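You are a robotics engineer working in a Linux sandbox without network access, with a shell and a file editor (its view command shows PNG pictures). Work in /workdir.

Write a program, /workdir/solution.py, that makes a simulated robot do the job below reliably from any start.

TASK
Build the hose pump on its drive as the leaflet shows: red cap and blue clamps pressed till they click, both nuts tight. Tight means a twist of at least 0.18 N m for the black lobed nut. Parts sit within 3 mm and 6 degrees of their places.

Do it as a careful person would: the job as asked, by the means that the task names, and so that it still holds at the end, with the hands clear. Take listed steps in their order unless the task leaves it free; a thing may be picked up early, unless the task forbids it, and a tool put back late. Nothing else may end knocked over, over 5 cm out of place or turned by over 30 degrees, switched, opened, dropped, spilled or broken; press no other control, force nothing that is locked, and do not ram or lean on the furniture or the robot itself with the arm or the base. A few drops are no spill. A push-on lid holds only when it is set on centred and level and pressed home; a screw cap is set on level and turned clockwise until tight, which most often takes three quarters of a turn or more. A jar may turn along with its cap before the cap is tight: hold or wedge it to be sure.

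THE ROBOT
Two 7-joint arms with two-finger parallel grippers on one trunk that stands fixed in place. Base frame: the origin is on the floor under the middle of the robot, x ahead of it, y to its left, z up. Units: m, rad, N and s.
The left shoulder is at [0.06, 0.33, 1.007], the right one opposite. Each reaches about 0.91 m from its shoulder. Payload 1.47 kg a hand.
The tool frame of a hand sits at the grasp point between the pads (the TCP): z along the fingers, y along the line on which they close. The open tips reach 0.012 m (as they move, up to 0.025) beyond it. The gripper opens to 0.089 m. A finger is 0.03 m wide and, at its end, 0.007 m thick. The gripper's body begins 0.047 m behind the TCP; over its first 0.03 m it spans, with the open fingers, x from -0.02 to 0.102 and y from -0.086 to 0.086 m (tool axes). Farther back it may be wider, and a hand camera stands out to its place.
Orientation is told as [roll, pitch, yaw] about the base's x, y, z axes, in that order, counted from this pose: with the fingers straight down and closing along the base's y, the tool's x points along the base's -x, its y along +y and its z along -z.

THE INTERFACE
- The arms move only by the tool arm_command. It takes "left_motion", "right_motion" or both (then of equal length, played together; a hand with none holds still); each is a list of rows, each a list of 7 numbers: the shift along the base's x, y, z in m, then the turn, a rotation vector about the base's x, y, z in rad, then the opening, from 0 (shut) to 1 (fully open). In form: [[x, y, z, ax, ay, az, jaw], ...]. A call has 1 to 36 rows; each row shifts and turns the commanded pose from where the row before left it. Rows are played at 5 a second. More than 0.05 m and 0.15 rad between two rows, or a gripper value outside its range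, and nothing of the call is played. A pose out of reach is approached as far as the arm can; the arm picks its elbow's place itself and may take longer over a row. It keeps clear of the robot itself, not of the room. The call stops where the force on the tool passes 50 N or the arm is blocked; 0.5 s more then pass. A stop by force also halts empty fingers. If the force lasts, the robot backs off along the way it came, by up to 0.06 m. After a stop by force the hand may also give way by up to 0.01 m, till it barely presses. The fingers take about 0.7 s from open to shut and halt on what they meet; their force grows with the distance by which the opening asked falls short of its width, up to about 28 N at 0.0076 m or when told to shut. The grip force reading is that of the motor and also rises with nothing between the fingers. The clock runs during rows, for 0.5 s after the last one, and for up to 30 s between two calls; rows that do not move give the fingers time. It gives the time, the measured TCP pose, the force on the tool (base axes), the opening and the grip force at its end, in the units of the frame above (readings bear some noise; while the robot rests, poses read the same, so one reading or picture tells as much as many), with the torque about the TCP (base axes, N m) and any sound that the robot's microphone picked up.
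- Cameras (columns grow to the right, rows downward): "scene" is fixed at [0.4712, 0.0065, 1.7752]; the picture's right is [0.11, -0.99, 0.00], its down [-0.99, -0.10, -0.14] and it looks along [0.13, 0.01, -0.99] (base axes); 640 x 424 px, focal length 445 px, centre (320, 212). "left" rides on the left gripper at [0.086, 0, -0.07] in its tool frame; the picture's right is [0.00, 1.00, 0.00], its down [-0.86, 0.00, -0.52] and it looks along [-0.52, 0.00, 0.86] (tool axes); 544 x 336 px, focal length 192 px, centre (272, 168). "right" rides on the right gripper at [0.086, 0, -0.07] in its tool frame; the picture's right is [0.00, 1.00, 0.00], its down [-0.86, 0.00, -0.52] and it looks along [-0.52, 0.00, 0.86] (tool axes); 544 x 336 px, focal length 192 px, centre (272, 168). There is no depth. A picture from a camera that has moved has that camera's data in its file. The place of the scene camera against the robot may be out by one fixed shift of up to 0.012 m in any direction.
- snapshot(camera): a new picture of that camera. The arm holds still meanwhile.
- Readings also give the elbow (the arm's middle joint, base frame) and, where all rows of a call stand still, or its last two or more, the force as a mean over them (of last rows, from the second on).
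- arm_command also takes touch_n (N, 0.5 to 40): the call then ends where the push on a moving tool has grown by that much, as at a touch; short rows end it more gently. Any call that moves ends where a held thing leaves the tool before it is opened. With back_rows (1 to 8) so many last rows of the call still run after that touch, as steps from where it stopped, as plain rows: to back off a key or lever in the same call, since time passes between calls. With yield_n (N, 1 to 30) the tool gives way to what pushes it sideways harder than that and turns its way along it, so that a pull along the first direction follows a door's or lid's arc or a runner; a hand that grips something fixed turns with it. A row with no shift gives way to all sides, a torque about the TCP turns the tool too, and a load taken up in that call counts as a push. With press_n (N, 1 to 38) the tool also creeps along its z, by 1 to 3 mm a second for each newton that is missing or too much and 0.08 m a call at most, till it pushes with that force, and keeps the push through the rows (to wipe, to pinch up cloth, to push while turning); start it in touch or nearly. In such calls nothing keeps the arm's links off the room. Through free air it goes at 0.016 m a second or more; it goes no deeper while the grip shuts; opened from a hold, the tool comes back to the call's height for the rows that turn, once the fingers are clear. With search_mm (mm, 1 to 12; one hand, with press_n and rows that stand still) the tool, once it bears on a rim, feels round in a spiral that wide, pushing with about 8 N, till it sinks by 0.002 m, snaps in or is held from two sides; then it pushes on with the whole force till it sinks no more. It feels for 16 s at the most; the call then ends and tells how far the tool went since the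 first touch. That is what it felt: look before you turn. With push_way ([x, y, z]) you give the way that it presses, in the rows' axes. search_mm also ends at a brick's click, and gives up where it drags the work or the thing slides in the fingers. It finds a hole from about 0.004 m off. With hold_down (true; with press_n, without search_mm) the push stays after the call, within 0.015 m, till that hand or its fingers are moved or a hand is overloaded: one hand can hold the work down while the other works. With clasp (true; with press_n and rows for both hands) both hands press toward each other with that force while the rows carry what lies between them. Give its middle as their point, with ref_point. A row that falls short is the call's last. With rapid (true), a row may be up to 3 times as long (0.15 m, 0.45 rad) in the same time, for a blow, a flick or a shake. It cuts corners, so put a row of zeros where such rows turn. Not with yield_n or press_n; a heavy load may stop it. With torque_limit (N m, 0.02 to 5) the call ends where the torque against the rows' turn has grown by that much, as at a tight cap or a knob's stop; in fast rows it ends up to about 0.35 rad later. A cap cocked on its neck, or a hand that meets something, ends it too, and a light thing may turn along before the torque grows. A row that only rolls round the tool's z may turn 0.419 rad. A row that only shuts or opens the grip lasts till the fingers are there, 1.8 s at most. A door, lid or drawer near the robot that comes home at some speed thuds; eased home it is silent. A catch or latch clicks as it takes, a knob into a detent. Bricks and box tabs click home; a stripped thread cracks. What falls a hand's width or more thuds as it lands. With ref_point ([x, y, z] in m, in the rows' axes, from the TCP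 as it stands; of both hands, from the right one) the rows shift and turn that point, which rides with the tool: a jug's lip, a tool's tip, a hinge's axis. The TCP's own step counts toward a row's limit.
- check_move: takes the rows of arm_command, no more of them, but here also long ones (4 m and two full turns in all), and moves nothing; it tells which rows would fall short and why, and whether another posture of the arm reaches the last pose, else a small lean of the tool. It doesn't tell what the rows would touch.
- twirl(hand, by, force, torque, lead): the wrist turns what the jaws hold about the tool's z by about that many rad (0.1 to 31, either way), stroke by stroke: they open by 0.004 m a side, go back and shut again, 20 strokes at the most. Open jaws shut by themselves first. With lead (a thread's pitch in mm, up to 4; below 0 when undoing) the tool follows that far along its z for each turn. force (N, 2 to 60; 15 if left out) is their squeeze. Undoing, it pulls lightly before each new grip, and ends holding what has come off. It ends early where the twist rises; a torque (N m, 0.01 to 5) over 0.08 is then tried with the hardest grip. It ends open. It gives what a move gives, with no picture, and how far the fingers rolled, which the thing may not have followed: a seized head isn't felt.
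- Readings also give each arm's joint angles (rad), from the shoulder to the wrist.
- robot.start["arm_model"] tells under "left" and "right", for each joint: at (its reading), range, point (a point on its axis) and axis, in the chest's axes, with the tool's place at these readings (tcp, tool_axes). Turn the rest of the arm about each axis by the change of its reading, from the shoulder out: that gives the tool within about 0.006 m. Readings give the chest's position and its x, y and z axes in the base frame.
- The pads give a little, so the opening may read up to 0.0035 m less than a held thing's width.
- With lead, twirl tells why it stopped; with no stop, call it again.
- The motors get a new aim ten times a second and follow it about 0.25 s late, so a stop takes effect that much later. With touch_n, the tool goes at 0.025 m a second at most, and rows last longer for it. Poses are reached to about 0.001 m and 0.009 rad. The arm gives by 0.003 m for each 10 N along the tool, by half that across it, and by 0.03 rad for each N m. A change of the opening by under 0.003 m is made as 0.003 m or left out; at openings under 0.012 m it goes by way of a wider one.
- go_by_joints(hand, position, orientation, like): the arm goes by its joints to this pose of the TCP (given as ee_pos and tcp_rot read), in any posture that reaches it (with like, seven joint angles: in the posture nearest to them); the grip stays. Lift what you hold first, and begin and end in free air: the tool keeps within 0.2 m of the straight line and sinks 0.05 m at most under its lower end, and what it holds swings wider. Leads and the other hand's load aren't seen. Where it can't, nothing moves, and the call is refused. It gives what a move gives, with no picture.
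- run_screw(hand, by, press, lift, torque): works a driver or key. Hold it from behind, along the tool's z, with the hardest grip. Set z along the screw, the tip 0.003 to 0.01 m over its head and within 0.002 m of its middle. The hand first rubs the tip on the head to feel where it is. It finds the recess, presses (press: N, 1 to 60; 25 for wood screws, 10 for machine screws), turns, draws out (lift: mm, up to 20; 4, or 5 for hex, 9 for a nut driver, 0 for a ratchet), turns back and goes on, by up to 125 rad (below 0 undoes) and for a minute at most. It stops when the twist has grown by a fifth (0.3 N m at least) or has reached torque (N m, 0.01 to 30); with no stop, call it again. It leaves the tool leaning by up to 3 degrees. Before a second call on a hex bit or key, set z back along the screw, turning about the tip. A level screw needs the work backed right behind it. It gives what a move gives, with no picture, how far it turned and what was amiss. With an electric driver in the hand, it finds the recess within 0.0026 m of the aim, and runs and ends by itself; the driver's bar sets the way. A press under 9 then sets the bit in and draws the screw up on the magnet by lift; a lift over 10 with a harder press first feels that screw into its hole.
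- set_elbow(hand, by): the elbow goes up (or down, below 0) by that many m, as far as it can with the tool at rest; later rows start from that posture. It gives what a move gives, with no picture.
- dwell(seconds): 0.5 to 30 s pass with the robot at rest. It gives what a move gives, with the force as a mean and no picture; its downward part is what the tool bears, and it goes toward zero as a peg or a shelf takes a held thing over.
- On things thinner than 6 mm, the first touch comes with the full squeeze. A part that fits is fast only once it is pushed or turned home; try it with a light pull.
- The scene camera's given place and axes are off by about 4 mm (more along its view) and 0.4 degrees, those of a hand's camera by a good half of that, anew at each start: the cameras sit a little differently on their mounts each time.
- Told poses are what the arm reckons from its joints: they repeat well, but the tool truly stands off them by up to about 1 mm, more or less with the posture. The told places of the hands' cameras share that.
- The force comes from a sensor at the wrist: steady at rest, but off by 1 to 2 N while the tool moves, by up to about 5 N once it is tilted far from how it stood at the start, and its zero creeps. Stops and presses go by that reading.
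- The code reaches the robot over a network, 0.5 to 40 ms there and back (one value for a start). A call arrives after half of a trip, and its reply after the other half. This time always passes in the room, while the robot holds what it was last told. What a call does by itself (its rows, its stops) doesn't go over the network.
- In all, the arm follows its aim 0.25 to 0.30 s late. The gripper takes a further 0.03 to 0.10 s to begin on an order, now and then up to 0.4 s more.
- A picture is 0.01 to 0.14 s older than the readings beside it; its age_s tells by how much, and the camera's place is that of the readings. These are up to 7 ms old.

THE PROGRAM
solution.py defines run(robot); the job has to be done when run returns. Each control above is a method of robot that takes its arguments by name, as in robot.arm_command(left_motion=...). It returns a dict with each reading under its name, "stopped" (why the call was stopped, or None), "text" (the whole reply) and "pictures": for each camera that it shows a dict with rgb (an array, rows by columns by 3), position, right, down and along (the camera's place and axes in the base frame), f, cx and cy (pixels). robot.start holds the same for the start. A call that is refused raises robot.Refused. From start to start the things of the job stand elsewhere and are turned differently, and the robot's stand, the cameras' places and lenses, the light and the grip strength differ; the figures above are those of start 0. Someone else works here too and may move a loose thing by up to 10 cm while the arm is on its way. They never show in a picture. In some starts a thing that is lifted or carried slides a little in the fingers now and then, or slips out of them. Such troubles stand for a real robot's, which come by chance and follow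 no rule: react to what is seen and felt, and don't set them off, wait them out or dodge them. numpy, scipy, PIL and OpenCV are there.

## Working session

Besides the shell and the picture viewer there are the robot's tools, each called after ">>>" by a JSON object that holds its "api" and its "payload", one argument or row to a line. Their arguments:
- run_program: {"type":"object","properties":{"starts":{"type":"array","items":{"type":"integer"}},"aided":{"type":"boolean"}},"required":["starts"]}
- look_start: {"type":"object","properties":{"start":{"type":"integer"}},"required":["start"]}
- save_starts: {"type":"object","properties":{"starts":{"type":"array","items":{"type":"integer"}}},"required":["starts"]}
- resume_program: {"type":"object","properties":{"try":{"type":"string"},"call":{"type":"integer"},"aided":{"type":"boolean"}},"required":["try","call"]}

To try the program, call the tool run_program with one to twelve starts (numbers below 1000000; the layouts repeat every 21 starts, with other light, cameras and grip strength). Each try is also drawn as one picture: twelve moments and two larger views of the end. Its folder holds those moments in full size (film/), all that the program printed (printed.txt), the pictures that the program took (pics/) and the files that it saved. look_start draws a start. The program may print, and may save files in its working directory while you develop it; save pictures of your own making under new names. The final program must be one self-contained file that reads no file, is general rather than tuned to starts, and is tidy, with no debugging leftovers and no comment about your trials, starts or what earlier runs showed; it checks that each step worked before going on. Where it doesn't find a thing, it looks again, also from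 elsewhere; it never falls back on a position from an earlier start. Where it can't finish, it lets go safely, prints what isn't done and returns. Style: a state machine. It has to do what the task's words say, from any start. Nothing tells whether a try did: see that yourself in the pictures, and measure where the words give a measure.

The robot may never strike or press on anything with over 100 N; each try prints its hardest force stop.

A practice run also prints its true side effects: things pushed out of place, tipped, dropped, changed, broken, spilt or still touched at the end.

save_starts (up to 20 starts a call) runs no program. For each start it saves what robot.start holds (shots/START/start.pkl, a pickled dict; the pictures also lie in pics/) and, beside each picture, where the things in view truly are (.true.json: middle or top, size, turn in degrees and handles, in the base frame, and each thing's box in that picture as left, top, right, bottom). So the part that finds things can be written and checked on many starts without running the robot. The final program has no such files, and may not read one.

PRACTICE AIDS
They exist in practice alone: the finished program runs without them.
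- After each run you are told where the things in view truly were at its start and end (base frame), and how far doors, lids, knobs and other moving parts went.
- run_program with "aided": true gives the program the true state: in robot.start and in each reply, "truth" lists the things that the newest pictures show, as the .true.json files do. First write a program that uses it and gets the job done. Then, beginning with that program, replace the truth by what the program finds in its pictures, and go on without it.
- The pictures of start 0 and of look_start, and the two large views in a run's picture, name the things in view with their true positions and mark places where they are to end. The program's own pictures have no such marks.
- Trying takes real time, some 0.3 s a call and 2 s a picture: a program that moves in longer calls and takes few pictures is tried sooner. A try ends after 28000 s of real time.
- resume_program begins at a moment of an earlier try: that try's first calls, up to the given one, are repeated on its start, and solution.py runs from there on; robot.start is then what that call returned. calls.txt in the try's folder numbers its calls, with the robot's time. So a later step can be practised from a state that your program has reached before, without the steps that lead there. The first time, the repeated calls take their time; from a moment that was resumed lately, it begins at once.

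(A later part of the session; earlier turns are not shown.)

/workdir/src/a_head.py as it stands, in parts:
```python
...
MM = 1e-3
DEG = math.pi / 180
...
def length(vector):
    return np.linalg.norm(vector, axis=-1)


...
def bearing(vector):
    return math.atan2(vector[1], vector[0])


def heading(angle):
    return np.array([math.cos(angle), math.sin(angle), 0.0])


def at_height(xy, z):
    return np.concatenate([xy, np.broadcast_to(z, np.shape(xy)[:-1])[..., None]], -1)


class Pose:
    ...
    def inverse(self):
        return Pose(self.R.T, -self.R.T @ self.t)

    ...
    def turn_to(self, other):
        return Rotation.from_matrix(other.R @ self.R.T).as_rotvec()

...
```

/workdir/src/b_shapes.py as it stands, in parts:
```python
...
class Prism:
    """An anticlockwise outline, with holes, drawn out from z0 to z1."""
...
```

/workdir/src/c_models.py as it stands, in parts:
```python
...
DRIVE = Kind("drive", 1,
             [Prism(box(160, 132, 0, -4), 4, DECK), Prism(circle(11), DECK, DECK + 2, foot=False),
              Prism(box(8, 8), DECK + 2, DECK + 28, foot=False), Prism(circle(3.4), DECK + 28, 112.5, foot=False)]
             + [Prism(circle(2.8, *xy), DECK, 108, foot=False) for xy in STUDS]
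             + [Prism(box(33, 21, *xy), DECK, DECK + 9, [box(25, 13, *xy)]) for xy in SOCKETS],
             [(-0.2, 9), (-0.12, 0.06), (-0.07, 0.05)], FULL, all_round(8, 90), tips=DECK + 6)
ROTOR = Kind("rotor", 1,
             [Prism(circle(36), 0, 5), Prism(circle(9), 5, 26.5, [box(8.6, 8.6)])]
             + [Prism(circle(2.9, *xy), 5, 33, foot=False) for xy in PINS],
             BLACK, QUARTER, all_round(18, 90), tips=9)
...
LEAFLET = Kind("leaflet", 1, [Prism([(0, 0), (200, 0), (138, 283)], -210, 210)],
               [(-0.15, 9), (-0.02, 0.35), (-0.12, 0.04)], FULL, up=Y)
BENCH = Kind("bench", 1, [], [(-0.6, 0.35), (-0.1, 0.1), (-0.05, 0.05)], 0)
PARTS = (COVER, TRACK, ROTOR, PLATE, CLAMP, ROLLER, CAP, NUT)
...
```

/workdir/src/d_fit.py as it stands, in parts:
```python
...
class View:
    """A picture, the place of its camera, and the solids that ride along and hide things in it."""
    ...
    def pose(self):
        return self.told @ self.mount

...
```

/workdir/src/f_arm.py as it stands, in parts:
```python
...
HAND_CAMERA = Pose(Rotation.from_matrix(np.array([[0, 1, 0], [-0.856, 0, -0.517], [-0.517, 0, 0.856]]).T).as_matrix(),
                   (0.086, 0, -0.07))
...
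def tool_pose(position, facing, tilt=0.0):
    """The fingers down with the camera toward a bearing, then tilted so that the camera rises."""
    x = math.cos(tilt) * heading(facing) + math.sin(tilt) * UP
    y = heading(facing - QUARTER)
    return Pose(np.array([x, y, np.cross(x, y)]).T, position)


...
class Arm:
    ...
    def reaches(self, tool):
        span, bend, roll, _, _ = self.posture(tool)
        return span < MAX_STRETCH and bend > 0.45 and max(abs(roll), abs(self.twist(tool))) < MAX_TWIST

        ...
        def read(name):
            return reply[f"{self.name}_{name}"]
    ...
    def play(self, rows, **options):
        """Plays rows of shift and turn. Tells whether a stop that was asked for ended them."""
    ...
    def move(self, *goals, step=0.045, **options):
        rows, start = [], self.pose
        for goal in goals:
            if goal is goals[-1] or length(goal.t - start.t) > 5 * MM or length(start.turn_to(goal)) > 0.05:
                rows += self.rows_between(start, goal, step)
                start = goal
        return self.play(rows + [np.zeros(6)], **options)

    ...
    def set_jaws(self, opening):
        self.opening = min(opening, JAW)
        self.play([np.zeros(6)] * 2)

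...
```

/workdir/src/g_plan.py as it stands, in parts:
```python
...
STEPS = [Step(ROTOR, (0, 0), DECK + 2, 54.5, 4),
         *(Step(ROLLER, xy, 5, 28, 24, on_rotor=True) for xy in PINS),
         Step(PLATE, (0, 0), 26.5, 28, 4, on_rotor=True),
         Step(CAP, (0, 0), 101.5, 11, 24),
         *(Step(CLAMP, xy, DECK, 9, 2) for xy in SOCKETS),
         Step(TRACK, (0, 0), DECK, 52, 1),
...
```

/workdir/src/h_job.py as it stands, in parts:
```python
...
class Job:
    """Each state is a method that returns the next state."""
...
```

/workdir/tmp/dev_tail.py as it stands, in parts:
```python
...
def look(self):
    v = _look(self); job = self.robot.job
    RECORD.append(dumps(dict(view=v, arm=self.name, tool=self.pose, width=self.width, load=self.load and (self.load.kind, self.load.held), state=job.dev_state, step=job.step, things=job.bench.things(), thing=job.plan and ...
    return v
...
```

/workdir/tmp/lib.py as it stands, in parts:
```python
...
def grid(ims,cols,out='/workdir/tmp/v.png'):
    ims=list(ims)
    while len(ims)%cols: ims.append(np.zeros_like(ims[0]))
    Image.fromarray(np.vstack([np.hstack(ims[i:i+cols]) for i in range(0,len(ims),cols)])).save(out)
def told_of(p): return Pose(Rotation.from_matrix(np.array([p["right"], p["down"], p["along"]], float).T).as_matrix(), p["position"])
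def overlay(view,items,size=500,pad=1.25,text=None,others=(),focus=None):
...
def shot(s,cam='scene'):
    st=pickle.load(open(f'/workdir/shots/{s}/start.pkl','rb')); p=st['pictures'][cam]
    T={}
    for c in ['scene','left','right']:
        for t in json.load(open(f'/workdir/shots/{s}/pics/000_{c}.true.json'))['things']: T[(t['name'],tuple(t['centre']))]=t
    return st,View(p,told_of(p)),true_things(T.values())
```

View /workdir/runs/011_start10/film.png

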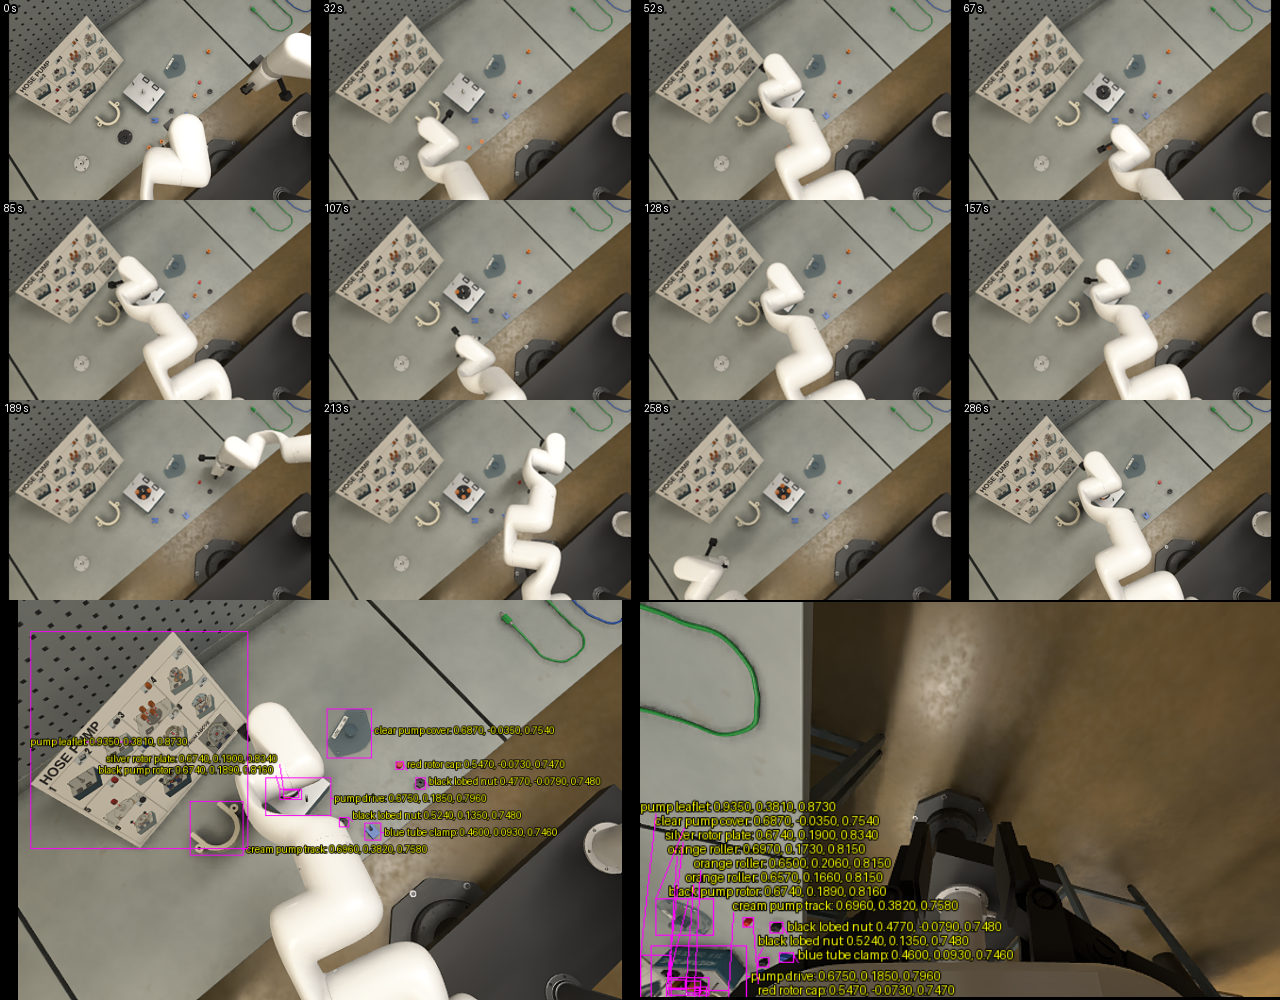

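```bash
cd /workdir; ls runs/011_start10 runs/011_start10/pics | head -30; cat tmp/dims.py | head -80; cat tmp/show.py
```

```text
runs/011_start10:
calls.txt
check.pkl
film
film.png
pics
printed.txt
record.pkl
solution.py

runs/011_start10/pics:
093_left.json
093_left.png
095_left.json
095_left.png
098_left.json
098_left.png
102_left.json
102_left.png
106_left.json
106_left.png
108_left.json
108_left.png
110_left.json
110_left.png
112_left.json
112_left.png
118_left.json
118_left.png
123_right.json
exec(open('/workdir/tmp/lib.py').read())
V=pickle.load(open('/workdir/runs/007_start8/views.pkl','rb'))
S=dict(rotor=(ROTOR,Pose.level(.485,.434,.74,110*DEG)),plate=(PLATE,Pose.level(.551,.554,.74,87*DEG)),
 track=(TRACK,Pose.level(.693,.512,.74,-13*DEG)@Pose.level(0,-.0073,0)),drive=(DRIVE,Pose.level(.689,.232,.74,-173*DEG)@Pose.level(0,.004,0)),
 cap=(CAP,Pose.level(.54,.277,.74)),nut=(NUT,Pose.level(.529,-.018,.74,-177*DEG)),clamp=(CLAMP,Pose.level(.48,.028,.74,(163+180)*DEG)),roller=(ROLLER,Pose.level(.496,-.077,.74)))
if len(sys.argv)>1 and sys.argv[1]=='cover': S=dict(cover=(COVER,Pose.level(.661,-.021,.74,-138*DEG)@Pose.level(0,-.0075,0)))
names=list(S); views={n:[View(v) for v in V if v['name']==n] for n in names}
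mount=Pose(); poses={n:S[n][1] for n in names}
def step(spread,dims=False):
    global mount
    rows=[];extra={}
    for i,n in enumerate(names):
        for v in views[n]:
            v.mount=mount
            e=Edges(v,S[n][0],poses[n])
            if len(e.points)<5: continue
            w,nr,off,worth=e.match(poses[n],spread); g=e.pull(w,nr)
            J=np.zeros((len(w),6+3*len(names)+400))
            cam=v.pose; J[:,:3]=-g@cam.R; J[:,3:6]=-np.cross(w-cam.t,g)@cam.R
            J[:,6+3*i:8+3*i]=g[:,:2]; J[:,8+3*i]=np.cross(w-poses[n].t,g)[:,2]
            if dims:
                gl=g@poses[n].R
                for j,(k,l,kind) in enumerate(e.tags):
                    pr=S[n][0][k]; loop=pr.loops[l]
                    def add(key,val): J[j,6+3*len(names)+extra.setdefault((n,k,l,key),len(extra))]+=val
                    if kind==2:
                        o=e.points[j,:2]-loop.mean(0); o/=np.linalg.norm(o)
                        if l: o=-o
                    else: o=np.array([e.ways[j,1],-e.ways[j,0]])
                    add('r',gl[j,:2]@o)
                    if kind==0: 
                        kk=(n,k,0,'z1'); J[j,6+3*len(names)+extra.setdefault(kk,len(extra))]+=gl[j,2]
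                    if kind==1 and pr.z0>0: add('z0',gl[j,2])
                    if (k or l) and n!='drive' or (n=='drive' and k!=3): add('x',gl[j,0]); add('y',gl[j,1])
            wt=e.weights*worth*np.exp(-0.5*(off/spread)**2)
            rows.append((J,off,wt))
    J=np.vstack([r[0] for r in rows]); off=np.concatenate([r[1] for r in rows]); wt=np.concatenate([r[2] for r in rows])
    sig=np.full(J.shape[1],0.003); sig[3:6]=0.01; sig[8:6+3*len(names):3]=0.1
    H=J.T@(J*wt[:,None])+np.diag(0.25/sig**2); x=np.linalg.solve(H,J.T@(wt*off))
    rms=np.sqrt((wt*(off-J@x)**2).sum()/wt.sum())
    if dims:
        cur=None
        print('dmount',x[:6]*1000,'rms',rms)
        for key in sorted(extra):
            if key[:3]!=cur: print('\n',key[:3],end=' '); cur=key[:3]
            print(key[3],f'{x[6+3*len(names)+extra[key]]*1000:+.2f}',end='  ')
        print(); return
    mount=mount@Pose(turn(x[3:6]),x[:3])
    for i,n in enumerate(names):
        d=x[6+3*i:9+3*i]; poses[n]=Pose(turn(UP*d[2])@poses[n].R,poses[n].t+[d[0],d[1],0])
    return rms
for sp in [5,5,4,4,3,3,2,2,1.5,1.5,1,1,1]: r=step(sp)
print(r,mount.t,Rotation.from_matrix(mount.R).as_rotvec()/DEG)
for n in names: print(n,poses[n].t,poses[n].yaw/DEG)
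step(1.5,True)
for n in names:
    for v in views[n]: v.mount=mount
pickle.dump((mount.R,mount.t),open('/workdir/tmp/mount8%s.pkl'%(len(sys.argv)>1),'wb'))
o=lambda n,i,s=500:overlay(views[n][i],[(S[n][0],poses[n])],s)
if 'cover' in S: grid([o('cover',i) for i in range(6)],3)
else:
  grid([o('drive',i,760) for i in (0,1,5,8)],2)
  grid([o('rotor',0),o('rotor',1),o('plate',0),o('plate',1),o('track',1),o('track',4),o('nut',3),o('clamp',5),o('cap',1)],3,'/workdir/tmp/v2.png')
for n in names:
    for vi,v in enumerate(views[n]):
        p=poses[n]
        for sp in [4,3,2,1.5,1,1,1]:
            e=Edges(v,S[n][0],p)
            w,nr,off,worth=e.match(p,sp); g=e.pull(w,nr)
            J=np.c_[g,np.cross(w-p.t,g)[:,2]]; wt=e.weights*worth*np.exp(-0.5*(off/sp)**2)
            x=np.linalg.solve(J.T@(J*wt[:,None])+np.diag(0.25/np.array([.003,.003,.003,.03])**2),J.T@(wt*off))
            p=Pose(turn(UP*x[3])@p.R,p.t+x[:3])
        print(n,vi,'camyaw %4.0f'%(math.atan2(v.pose.R[1,2],v.pose.R[0,2])/DEG),np.round((p.t-poses[n].t)*1000,2),round(wrap(p.yaw-poses[n].yaw)/DEG,2),'rms %.2f'%np.sqrt((wt*off**2).sum()/wt.sum()))
import sys, numpy as np, cv2
from PIL import Image
# usage: show.py out scale cols [crop=l,t,r,b] [flip] files...
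out=sys.argv[1]; sc=float(sys.argv[2]); cols=int(sys.argv[3]); a=sys.argv[4:]
crop=None; flip=False
if a[0].startswith('crop='): crop=[int(x) for x in a[0][5:].split(',')]; a=a[1:]
if a[0]=='flip': flip=True; a=a[1:]
ims=[]
for f in a:
    im=np.array(Image.open(f).convert('RGB'))
    if crop: im=im[crop[1]:crop[3],crop[0]:crop[2]]
    if flip: im=im[::-1,::-1]
    im=cv2.resize(np.ascontiguousarray(im),None,fx=sc,fy=sc,interpolation=cv2.INTER_CUBIC if sc>=1 else cv2.INTER_AREA)
    cv2.putText(im,f.split('/')[-1][:-4],(4,14),0,0.5,(255,255,0),1)
    ims.append(im)
H=max(i.shape[0] for i in ims); W=max(i.shape[1] for i in ims)
ims=[np.pad(i,((0,H-i.shape[0]),(0,W-i.shape[1]),(0,0))) for i in ims]
while len(ims)%cols: ims.append(np.zeros_like(ims[0]))
Image.fromarray(np.vstack([np.hstack(ims[i:i+cols]) for i in range(0,len(ims),cols)])).save(out)
```

```bash
cd /workdir; cat > tmp/rec.py <<'EOF'
exec(open('/workdir/tmp/lib.py').read())
import io
G=globals()
KINDS = {k.name: k for k in (DRIVE, LEAFLET, BENCH) + PARTS}
class Un(pickle.Unpickler):
    def persistent_load(s, p):
        if p[0] == 'prism': return Prism(p[1][0], p[2], p[3], [h[::-1] for h in p[1][1:]])
        return {'kind': lambda: KINDS[p[1]], 'step': lambda: STEPS[p[1]], 'robot': lambda: None, 'class': lambda: G[p[1]]}[p[0]]()
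def loads(b): return Un(io.BytesIO(b)).load()
def rundir(n): return glob.glob(f'/workdir/runs/{n:03d}_*')[0]
def records(n):
    d=rundir(n); R=[loads(b) for b in pickle.load(open(d+'/record.pkl','rb'))]
    pics=sorted((f for f in glob.glob(d+'/pics/*.png') if 'scene' not in f and not f.split('/')[-1].startswith('000_')),key=lambda f:int(f.split('/')[-1].split('_')[0]))
    assert len(pics)==len(R),(len(pics),len(R))
    for r,f in zip(R,pics):
        v=r['view']; p=dict(v['cam']); p['rgb']=np.array(Image.open(f).convert('RGB')); r['file']=f; r['call']=v['call']
        r['view']=View(p,v['told'],v['mount'],v['screens'])
    return R
def checks(n): return pickle.load(open(rundir(n)+'/check.pkl','rb'))
def show(p): return f"({p.t[0]*1000:.1f} {p.t[1]*1000:.1f} {p.t[2]*1000:.1f} y{p.yaw/DEG:.1f})"
def delta(a, b): return f"[{np.round((b.t-a.t)*1000,2)} {np.round(a.turn_to(b)/DEG,2)}]"
EOF
cat > tmp/q.py <<'EOF'
exec(open('/workdir/tmp/rec.py').read())
for n in (10,11):
  R=records(n)
  for i,r in enumerate(R):
    v=r['view']; t=told_of(v.picture)
    print(n,i,r['call'],r['arm'],r['state'],r['step'].kind.name,show(r['tool']),'told diff',delta(v.told,t) if i<3 else '',v.f if i<1 else '',v.picture.get('age_s'),[t.kind.name for t in r['things']].count('cap'))
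EOF
python tmp/q.py
```

```text
10 0 5 left measure_drive rotor (680.3 186.8 914.2 y-102.9) told diff [[ 1.02 -0.07  0.04] [ 0.03 -0.02  0.03]] 192.5 0.021 1
10 1 7 left measure_drive rotor (680.5 186.6 914.8 y76.8) told diff [[ 1.14 -1.21  0.35] [ 0.13 -0.    0.07]]  0.05 1
10 2 9 left measure_drive rotor (681.0 187.1 914.8 y-13.1) told diff [[ 0.97 -0.54  0.  ] [ 0.1  -0.1   0.07]]  0.044 1
10 3 11 left approach rotor (574.8 390.4 823.3 y-67.4) told diff   0.025 1
10 4 13 left approach rotor (575.1 390.4 823.8 y22.7) told diff   0.019 1
10 5 17 left grasp rotor (569.2 391.9 772.1 y24.7) told diff   0.04 1
10 6 20 left align rotor (674.1 189.0 892.6 y-77.9) told diff   0.034 1
10 7 22 left align rotor (674.5 188.5 893.1 y12.0) told diff   0.038 1
10 8 24 left align rotor (674.3 191.8 890.2 y12.0) told diff   0.018 1
10 9 26 left align rotor (674.6 190.4 891.3 y12.0) told diff   0.044 1
10 10 31 left let_go roller (673.9 190.6 891.9 y11.8) told diff   0.021 1
10 11 33 left approach roller (442.7 267.4 820.0 y78.5) told diff   0.046 1
10 12 35 left approach roller (443.5 267.0 820.2 y-11.3) told diff   0.017 1
10 13 39 left grasp roller (439.9 267.9 769.5 y-8.4) told diff   0.025 1
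10 14 42 left align roller (688.9 213.5 889.4 y-32.9) told diff   0.049 1
10 15 44 left align roller (688.2 213.1 888.5 y56.9) told diff   0.02 1
10 16 46 left align roller (690.9 214.1 866.0 y56.4) told diff   0.027 1
10 17 48 left align roller (690.2 213.1 867.6 y55.6) told diff   0.019 1
10 18 53 left let_go roller (690.3 213.3 879.8 y55.6) told diff   0.042 1
10 19 55 left approach roller (454.6 331.8 819.7 y-85.0) told diff   0.028 1
10 20 57 left approach roller (454.7 332.2 819.7 y5.0) told diff   0.022 1
10 21 61 left grasp roller (454.9 331.8 770.6 y0.5) told diff   0.046 1
10 22 64 left align roller (650.5 205.9 890.5 y55.4) told diff   0.037 1
10 23 66 left align roller (650.6 205.8 890.7 y-34.4) told diff   0.041 1
10 24 68 left align roller (649.7 205.5 866.9 y-34.4) told diff   0.035 1
10 25 70 left align roller (649.4 205.6 867.9 y-34.9) told diff   0.048 1
10 26 75 left let_go roller (650.1 206.5 880.6 y-34.9) told diff   0.046 1
11 0 75 left let_go roller (650.1 206.6 880.8 y-34.9) told diff [[ 0.63 -0.27 -0.34] [ 0.1  -0.12  0.14]] 192.5 0.046 1
11 1 77 left approach roller (511.0 -9.3 819.8 y46.9) told diff [[ 0.88 -0.74 -0.13] [ 0.06 -0.05  0.11]]  0.036 1
11 2 79 left approach roller (511.3 -9.8 819.5 y-42.9) told diff [[ 0.83 -0.3  -0.27] [ 0.07 -0.07  0.07]]  0.04 1
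11 3 83 left grasp roller (510.3 -6.3 769.2 y-37.1) told diff   0.027 1
11 4 86 left align roller (655.9 165.8 889.8 y-49.9) told diff   0.028 1
11 5 88 left align roller (656.1 166.1 890.3 y40.2) told diff   0.032 1
11 6 90 left align roller (657.2 165.4 864.2 y40.3) told diff   0.049 1
11 7 92 left align roller (657.8 164.7 866.0 y40.3) told diff   0.028 1
11 8 97 left let_go roller (657.7 165.1 879.0 y40.3) told diff   0.037 1
11 9 101 right approach roller (644.7 -226.2 819.1 y104.3) told diff   0.027 1
11 10 103 right approach roller (645.9 -226.5 820.0 y-75.6) told diff   0.023 1
11 11 105 right approach roller (644.9 -226.9 820.4 y14.5) told diff   0.027 1
11 12 109 right grasp roller (644.1 -220.2 767.9 y19.5) told diff   0.047 1
11 13 112 right set_down roller (530.4 -159.3 799.8 y30.0) told diff   0.029 1
11 14 120 left approach roller (531.6 -160.1 820.7 y-135.0) told diff   0.05 1
11 15 122 left approach roller (532.0 -160.2 820.4 y-44.8) told diff   0.021 1
11 16 126 left grasp roller (530.6 -159.1 769.0 y-42.7) told diff   0.04 0
11 17 129 left align roller (697.7 173.1 889.2 y40.4) told diff   0.044 0
11 18 131 left align roller (697.9 173.0 888.2 y-49.6) told diff   0.048 0
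11 19 133 left align roller (697.8 173.9 866.5 y-49.6) told diff   0.021 0
11 20 135 left align roller (697.2 173.4 865.9 y-49.1) told diff   0.024 0
11 21 141 left let_go plate (697.4 174.8 877.9 y-49.3) told diff   0.018 0
11 22 143 left approach plate (609.6 625.8 821.0 y-47.4) told diff   0.038 0
11 23 145 left approach plate (610.0 626.1 820.9 y42.7) told diff   0.042 0
11 24 147 left approach plate (599.9 624.8 821.7 y-46.5) told diff   0.037 0
11 25 149 left approach plate (600.3 624.9 822.3 y43.5) told diff   0.042 0
11 26 153 left grasp plate (600.5 624.7 771.5 y43.4) told diff   0.05 0
11 27 156 left align plate (673.9 189.8 891.1 y-79.2) told diff   0.046 0
11 28 158 left align plate (673.7 189.7 890.9 y10.9) told diff   0.04 0
11 29 160 left align plate (674.6 190.5 890.0 y11.6) told diff   0.019 0
11 30 162 left align plate (673.6 191.1 889.8 y10.6) told diff   0.019 0
11 31 167 left let_go cap (674.3 190.4 902.3 y9.6) told diff   0.045 0
```

```bash
cd /workdir; cat > tmp/q.py <<'EOF'
exec(open('/workdir/tmp/rec.py').read())
for n in (10,11):
  R=records(n)
  for i,r in enumerate(R):
    v=r['view']; t=told_of(v.picture)
    print(n,i,r['arm'][0],r['state'][:6],show(r['tool']),delta(v.told,t), 'tcp diff',np.round(((t@HAND_CAMERA.inverse()).t-r['tool'].t)*1000,2))
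print(v.picture['position'],v.picture['right'],r['tool'].t)
EOF
python tmp/q.py; cat runs/011_start10/pics/093_left.json; sed -n 70,80p runs/011_start10/calls.txt | cut -c1-250
```

```text
10 0 l measur (680.3 186.8 914.2 y-102.9) [[ 1.02 -0.07  0.04] [ 0.03 -0.02  0.03]] tcp diff [ 1.01 -0.03  0.09]
10 1 l measur (680.5 186.6 914.8 y76.8) [[ 1.14 -1.21  0.35] [ 0.13 -0.    0.07]] tcp diff [ 1.25 -1.08  0.16]
10 2 l measur (681.0 187.1 914.8 y-13.1) [[ 0.97 -0.54  0.  ] [ 0.1  -0.1   0.07]] tcp diff [ 1.07 -0.51 -0.11]
10 3 l approa (574.8 390.4 823.3 y-67.4) [[ 1.02 -0.25  0.16] [ 0.06 -0.01  0.08]] tcp diff [ 0.93 -0.22  0.23]
10 4 l approa (575.1 390.4 823.8 y22.7) [[ 0.85 -0.54  0.23] [ 0.05 -0.04  0.02]] tcp diff [ 0.91 -0.5   0.15]
10 5 l grasp (569.2 391.9 772.1 y24.7) [[ 0.73 -0.55  0.1 ] [ 0.09 -0.06  0.09]] tcp diff [ 0.85 -0.55 -0.04]
10 6 l align (674.1 189.0 892.6 y-77.9) [[ 0.82  0.08 -0.03] [ 0.07 -0.05  0.05]] tcp diff [0.8  0.16 0.06]
10 7 l align (674.5 188.5 893.1 y12.0) [[ 0.79 -0.03 -0.37] [0.05 0.02 0.18]] tcp diff [ 0.82 -0.24 -0.36]
10 8 l align (674.3 191.8 890.2 y12.0) [[ 0.82 -0.79 -0.06] [ 0.08 -0.02  0.05]] tcp diff [ 0.86 -0.77 -0.12]
10 9 l align (674.6 190.4 891.3 y12.0) [[ 0.69 -0.61 -0.17] [-0.01 -0.06  0.05]] tcp diff [ 0.79 -0.69 -0.26]
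10 10 l let_go (673.9 190.6 891.9 y11.8) [[ 0.64 -0.67  0.2 ] [ 0.1  -0.02  0.07]] tcp diff [ 0.68 -0.66  0.15]
10 11 l approa (442.7 267.4 820.0 y78.5) [[ 1.09 -0.87  0.04] [ 0.13 -0.04  0.14]] tcp diff [ 1.35 -0.75 -0.15]
10 12 l approa (443.5 267.0 820.2 y-11.3) [[ 0.64 -0.49  0.03] [ 0.09 -0.05  0.1 ]] tcp diff [ 0.68 -0.52 -0.02]
10 13 l grasp (439.9 267.9 769.5 y-8.4) [[ 0.76 -0.36 -0.07] [ 0.   -0.05  0.07]] tcp diff [ 0.8  -0.46 -0.14]
10 14 l align (688.9 213.5 889.4 y-32.9) [[ 0.91 -0.42  0.28] [ 0.04 -0.02  0.09]] tcp diff [ 0.86 -0.48  0.28]
10 15 l align (688.2 213.1 888.5 y56.9) [[ 1.05 -0.59  0.03] [ 0.07 -0.02  0.11]] tcp diff [ 1.22 -0.6  -0.08]
10 16 l align (690.9 214.1 866.0 y56.4) [[ 0.69 -0.84  0.35] [ 0.06 -0.09  0.02]] tcp diff [ 0.83 -0.78  0.2 ]
10 17 l align (690.2 213.1 867.6 y55.6) [[ 0.78 -0.95 -0.17] [ 0.06 -0.05  0.11]] tcp diff [ 0.98 -0.97 -0.28]
10 18 l let_go (690.3 213.3 879.8 y55.6) [[ 0.75 -0.66 -0.17] [ 0.04 -0.08  0.11]] tcp diff [ 0.98 -0.69 -0.29]
10 19 l approa (454.6 331.8 819.7 y-85.0) [[ 0.93 -0.31 -0.14] [ 0.09 -0.    0.05]] tcp diff [ 0.87 -0.2   0.  ]
10 20 l approa (454.7 332.2 819.7 y5.0) [[ 0.43 -0.47 -0.06] [ 0.01 -0.07  0.  ]] tcp diff [ 0.51 -0.45 -0.16]
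10 21 l grasp (454.9 331.8 770.6 y0.5) [[ 0.88 -0.5   0.06] [ 0.05 -0.02  0.04]] tcp diff [ 0.91 -0.5   0.03]
10 22 l align (650.5 205.9 890.5 y55.4) [[ 1.01 -0.81  0.07] [ 0.08 -0.01  0.06]] tcp diff [ 1.09 -0.75 -0.03]
10 23 l align (650.6 205.8 890.7 y-34.4) [[ 0.82 -0.31  0.01] [ 0.07 -0.    0.05]] tcp diff [ 0.79 -0.28  0.06]
10 24 l align (649.7 205.5 866.9 y-34.4) [[ 0.87 -0.28  0.03] [ 0.12 -0.07  0.11]] tcp diff [ 0.86 -0.27  0.05]
10 25 l align (649.4 205.6 867.9 y-34.9) [[ 0.63 -0.25  0.05] [ 0.06 -0.08  0.08]] tcp diff [ 0.65 -0.28  0.01]
10 26 l let_go (650.1 206.5 880.6 y-34.9) [[0.87 0.08 0.06] [ 0.05 -0.07  0.15]] tcp diff [ 0.82 -0.04  0.01]
11 0 l let_go (650.1 206.6 880.8 y-34.9) [[ 0.63 -0.27 -0.34] [ 0.1  -0.12  0.14]] tcp diff [ 0.65 -0.32 -0.4 ]
11 1 l approa (511.0 -9.3 819.8 y46.9) [[ 0.88 -0.74 -0.13] [ 0.06 -0.05  0.11]] tcp diff [ 1.07 -0.77 -0.25]
11 2 l approa (511.3 -9.8 819.5 y-42.9) [[ 0.83 -0.3  -0.27] [ 0.07 -0.07  0.07]] tcp diff [ 0.85 -0.29 -0.28]
11 3 l grasp (510.3 -6.3 769.2 y-37.1) [[ 0.99 -0.08  0.22] [ 0.09 -0.08  0.08]] tcp diff [ 1.01 -0.07  0.21]
11 4 l align (655.9 165.8 889.8 y-49.9) [[ 0.72 -0.06 -0.04] [ 0.15 -0.04  0.13]] tcp diff [0.62 0.01 0.1 ]
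11 5 l align (656.1 166.1 890.3 y40.2) [[ 0.65 -0.65  0.06] [ 0.02 -0.08  0.14]] tcp diff [ 0.88 -0.78 -0.05]
11 6 l align (657.2 165.4 864.2 y40.3) [[ 0.66 -0.81  0.23] [ 0.01 -0.04  0.08]] tcp diff [ 0.79 -0.9   0.17]
11 7 l align (657.8 164.7 866.0 y40.3) [[ 0.74 -0.53 -0.1 ] [ 0.   -0.07  0.09]] tcp diff [ 0.92 -0.62 -0.19]
11 8 l let_go (657.7 165.1 879.0 y40.3) [[ 0.68 -0.38  0.07] [ 0.03 -0.09  0.11]] tcp diff [ 0.89 -0.47 -0.05]
11 9 r approa (644.7 -226.2 819.1 y104.3) [[-0.74  0.09  0.53] [ 0.1  -0.1   0.05]] tcp diff [-0.54  0.23  0.43]
11 10 r approa (645.9 -226.5 820.0 y-75.6) [[-0.8   1.32  0.1 ] [ 0.05 -0.02  0.1 ]] tcp diff [-0.93  1.34  0.16]
11 11 r approa (644.9 -226.9 820.4 y14.5) [[-0.75  0.92  0.16] [ 0.02 -0.01  0.03]] tcp diff [-0.72  0.9   0.13]
11 12 r grasp (644.1 -220.2 767.9 y19.5) [[-0.91  0.97  0.06] [ 0.1  -0.04  0.09]] tcp diff [-0.81  0.97 -0.05]
11 13 r set_do (530.4 -159.3 799.8 y30.0) [[-1.02  0.96  0.04] [ 0.07 -0.09  0.07]] tcp diff [-0.86  0.96 -0.13]
11 14 l approa (531.6 -160.1 820.7 y-135.0) [[ 1.49 -0.16 -0.33] [ 0.06 -0.07  0.12]] tcp diff [ 1.45  0.04 -0.19]
11 15 l approa (532.0 -160.2 820.4 y-44.8) [[ 0.71 -0.17 -0.03] [-0.05 -0.03  0.02]] tcp diff [ 0.73 -0.26 -0.12]
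11 16 l grasp (530.6 -159.1 769.0 y-42.7) [[ 1.02 -0.16  0.07] [ 0.04 -0.01  0.13]] tcp diff [ 0.9  -0.27  0.1 ]
11 17 l align (697.7 173.1 889.2 y40.4) [[ 0.74 -0.77 -0.27] [0.06 0.01 0.15]] tcp diff [ 0.87 -0.87 -0.3 ]
11 18 l align (697.9 173.0 888.2 y-49.6) [[ 0.86 -0.26  0.29] [ 0.07 -0.13  0.07]] tcp diff [ 0.93 -0.25  0.25]
11 19 l align (697.8 173.9 866.5 y-49.6) [[ 0.91 -0.14 -0.5 ] [ 0.1  -0.03  0.12]] tcp diff [ 0.82 -0.13 -0.41]
11 20 l align (697.2 173.4 865.9 y-49.1) [[0.91 0.   0.2 ] [ 0.08 -0.12  0.16]] tcp diff [ 0.88 -0.06  0.16]
11 21 l let_go (697.4 174.8 877.9 y-49.3) [[ 0.97 -0.2  -0.07] [ 0.04 -0.04  0.11]] tcp diff [ 0.89 -0.25 -0.05]
11 22 l approa (609.6 625.8 821.0 y-47.4) [[ 0.64 -0.54  0.23] [ 0.06 -0.02  0.02]] tcp diff [ 0.64 -0.48  0.28]
11 23 l approa (610.0 626.1 820.9 y42.7) [[ 0.9  -1.03 -0.07] [ 0.01 -0.01 -0.01]] tcp diff [ 0.9  -1.02 -0.08]
11 24 l approa (599.9 624.8 821.7 y-46.5) [[ 0.9  -0.22  0.  ] [-0.01 -0.02  0.11]] tcp diff [ 0.8  -0.35 -0.03]
11 25 l approa (600.3 624.9 822.3 y43.5) [[ 0.53 -0.62 -0.04] [ 0.02 -0.04  0.13]] tcp diff [ 0.71 -0.74 -0.1 ]
11 26 l grasp (600.5 624.7 771.5 y43.4) [[ 1.23 -0.6   0.16] [ 0.02 -0.03  0.11]] tcp diff [ 1.38 -0.69  0.1 ]
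11 27 l align (673.9 189.8 891.1 y-79.2) [[ 0.93  0.16 -0.07] [ 0.06 -0.03  0.11]] tcp diff [0.81 0.2  0.  ]
11 28 l align (673.7 189.7 890.9 y10.9) [[ 0.81 -0.48  0.23] [-0.   -0.04  0.07]] tcp diff [ 0.88 -0.59  0.17]
11 29 l align (674.6 190.5 890.0 y11.6) [[ 0.6  -0.58 -0.07] [ 0.02 -0.07  0.08]] tcp diff [ 0.71 -0.67 -0.18]
11 30 l align (673.6 191.1 889.8 y10.6) [[ 0.88 -0.41 -0.14] [ 0.03 -0.03  0.11]] tcp diff [ 0.95 -0.53 -0.19]
11 31 l let_go (674.3 190.4 902.3 y9.6) [[ 0.78 -0.3   0.16] [-0.   -0.01  0.09]] tcp diff [ 0.82 -0.43  0.14]
[0.7596 0.2044 0.9728] [ 0.1683 -0.9857  0.0001] [0.6743 0.1904 0.9023]
{"position": [0.7199, 0.1564, 0.9513], "right": [-0.5703, -0.8213, -0.0216], "down": [-0.7138, 0.4824, 0.5077], "along": [-0.4065, 0.3049, -0.8612], "f": 192.5, "cx": 272.0, "cy": 168.0, "age_s": 0.046}70 119.0 s snapshot
71 120.4 s arm_command
72 125.1 s arm_command
73 126.3 s arm_command
74 128.3 s arm_command
75 128.3 s snapshot
76 133.1 s arm_command
77 133.2 s snapshot
78 135.1 s arm_command
79 135.2 s snapshot
80 137.2 s arm_command
```

```bash
cd /workdir; cat > tmp/q.py <<'EOF'
exec(open('/workdir/tmp/rec.py').read())
R=records(10)
m=R[3]['view'].mount
d=[t for t in R[3]['things'] if t.kind is DRIVE][0]
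for r in R[:3]: r['view'].mount=m
d2=[t for t in R[9]['things'] if t.kind is DRIVE][0]
grid([overlay(R[i]['view'],[d.solid],760,1.1) for i in (0,1,2)]+[overlay(R[9]['view'],[d2.solid,(ROTOR.prisms,R[9]['tool']@R[9]['load'][1])],760,1.1)],2)
EOF
python tmp/q.py
```

```text
(no output)
```

View /workdir/tmp/v.png

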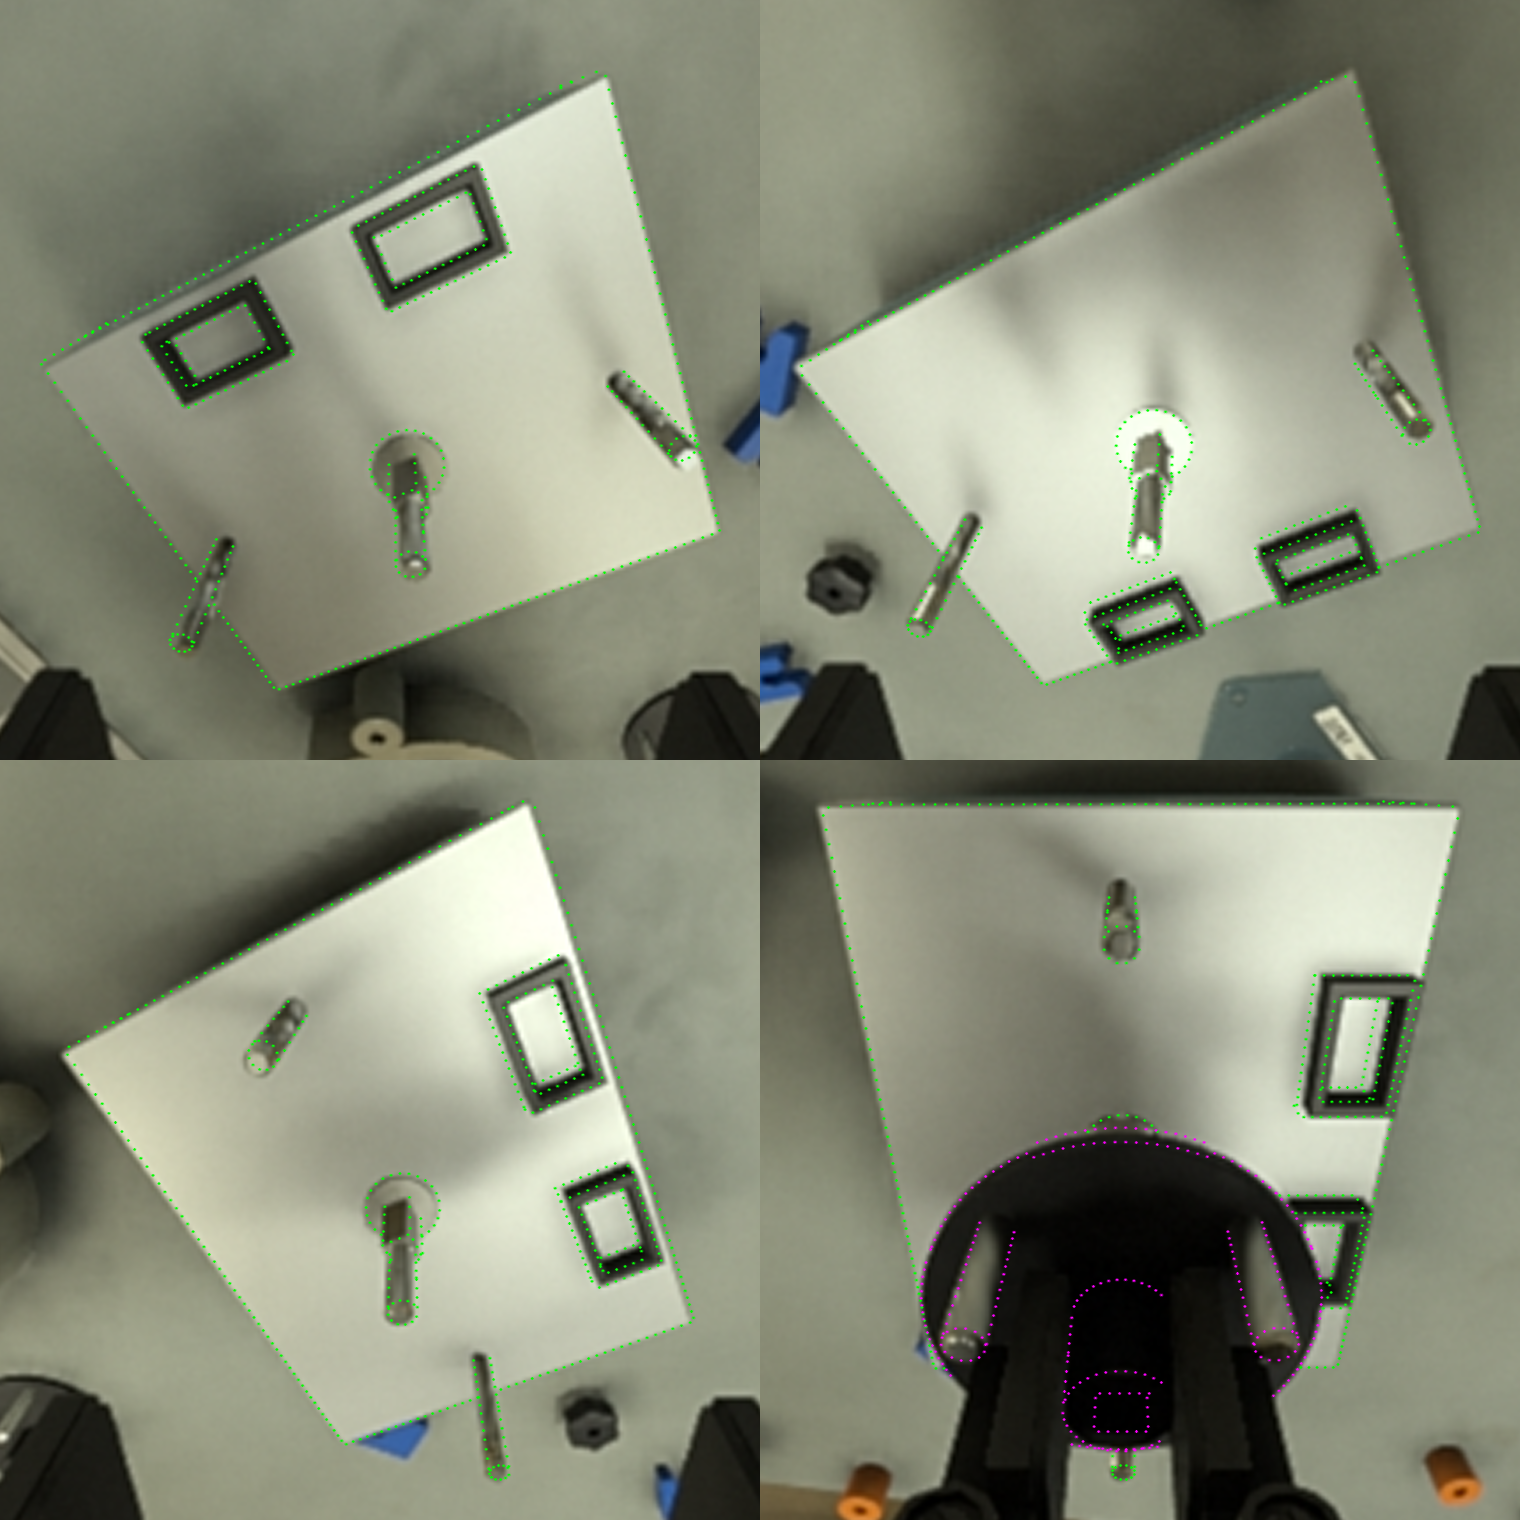

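```bash
cd /workdir; cat > tmp/q.py <<'EOF'
exec(open('/workdir/tmp/lib.py').read())
for s in range(20):
    st,v,T=shot(s); d=[t for t in T if t.kind is DRIVE][0]
    print(s,d.raw['centre'],d.raw['yaw'],round(float(length(d.pose.t[:2]-[.06,.33])),3),end=' | ')
    if s%2: print()
seen=set()
for t in T:
    if t.kind not in seen: seen.add(t.kind); print({k:v for k,v in t.raw.items() if k!='box'})
EOF
python tmp/q.py
cat > tmp/x2.py <<'EOF'
def pd(self):
    arm, drive = self.left, self.bench.drive
    for z, angles in ((0.89, (-135,-90,-45,0,45,90,135)), (0.94, (135,60,0,-60,-135))):
        over = at_height(drive.pose.t[:2], z); az = bearing(over - arm.shoulder)
        for a in angles:
            arm.move(tool_pose(over, az + a * DEG)); arm.look()
    for a in (-120, -40, 40, 120):
        for tilt in (-25, 20):
            f = az + a * DEG
            goal = tool_pose(at_height(drive.pose.t[:2], 0.90) - heading(f) * 0.09 * math.sin(tilt * DEG), f, tilt * DEG)
            if arm.reaches(goal):
                arm.move(tool_pose(at_height(goal.t[:2], 0.93), f), goal); arm.look()
    self.dev_state = 'fingers'
    goal = tool_pose(at_height(drive.pose.t[:2], 0.88) - heading(az) * 0.0, az); arm.move(goal)
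    for w in (89, 70, 50, 36, 24, 14, 0):
        arm.set_jaws(w * MM); arm.play([np.zeros(6)]); arm.look()
    raise SystemExit
Job.place_drive = pd
EOF
python tmp/build.py --extra tmp/x2.py
```

```text
0 [0.697, 0.117, 0.796] -92.0 0.676 | 1 [0.658, 0.078, 0.796] -175.0 0.651 | 
2 [0.697, 0.123, 0.796] 91.0 0.666 | 3 [0.595, 0.235, 0.796] -174.0 0.544 | 
4 [0.711, 0.148, 0.796] -84.0 0.68 | 5 [0.674, 0.055, 0.796] -93.0 0.677 | 
6 [0.766, 0.235, 0.796] -89.0 0.716 | 7 [0.717, 0.156, 0.796] -10.0 0.679 | 
8 [0.689, 0.232, 0.796] -173.0 0.638 | 9 [0.672, 0.1, 0.796] 179.0 0.655 | 
10 [0.675, 0.185, 0.796] 12.0 0.63 | 11 [0.722, 0.195, 0.796] -174.0 0.677 | 
12 [0.726, 0.131, 0.796] 152.0 0.694 | 13 [0.834, 0.061, 0.796] -9.0 0.819 | 
14 [0.682, 0.3, 0.796] 113.0 0.619 | 15 [0.701, 0.22, 0.796] -90.0 0.654 | 
16 [0.714, 0.028, 0.796] -5.0 0.719 | 17 [0.687, 0.193, 0.796] 165.0 0.642 | 
18 [0.663, 0.098, 0.796] 176.0 0.647 | 19 [0.72, 0.187, 0.796] 9.0 0.674 | 
{'name': 'pump drive', 'centre': [0.72, 0.187, 0.796], 'size': [0.16, 0.132, 0.113], 'yaw': 9.0, 'tilt': 0, 'foot_top_z': [0.74, 0.853]}
{'name': 'cream pump track', 'centre': [0.747, 0.374, 0.758], 'size': [0.148, 0.095, 0.036], 'yaw': -133.0, 'tilt': 0, 'foot_top_z': [0.74, 0.776]}
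{'name': 'black pump rotor', 'centre': [0.499, 0.162, 0.756], 'size': [0.072, 0.072, 0.033], 'yaw': -139.0, 'tilt': 0, 'foot_top_z': [0.74, 0.773]}
{'name': 'orange roller', 'centre': [0.572, 0.272, 0.75], 'size': [0.02, 0.019, 0.02], 'yaw': 18.0, 'tilt': 0, 'foot_top_z': [0.74, 0.76]}
{'name': 'silver rotor plate', 'centre': [0.598, 0.431, 0.749], 'size': [0.072, 0.072, 0.017], 'yaw': 86.0, 'tilt': 0, 'foot_top_z': [0.74, 0.757]}
{'name': 'clear pump cover', 'centre': [0.713, -0.066, 0.754], 'size': [0.148, 0.095, 0.029], 'yaw': -97.0, 'tilt': 0, 'foot_top_z': [0.74, 0.769]}
{'name': 'blue tube clamp', 'centre': [0.524, 0.027, 0.746], 'size': [0.024, 0.012, 0.033], 'yaw': 123.0, 'tilt': 90, 'foot_top_z': [0.74, 0.752]}
{'name': 'black lobed nut', 'centre': [0.584, -0.192, 0.748], 'size': [0.026, 0.026, 0.017], 'yaw': 156.0, 'tilt': 0, 'foot_top_z': [0.74, 0.757]}
{'name': 'red rotor cap', 'centre': [0.795, 0.003, 0.747], 'size': [0.017, 0.017, 0.014], 'yaw': 118.0, 'tilt': 0, 'foot_top_z': [0.74, 0.754]}
1419 lines
```

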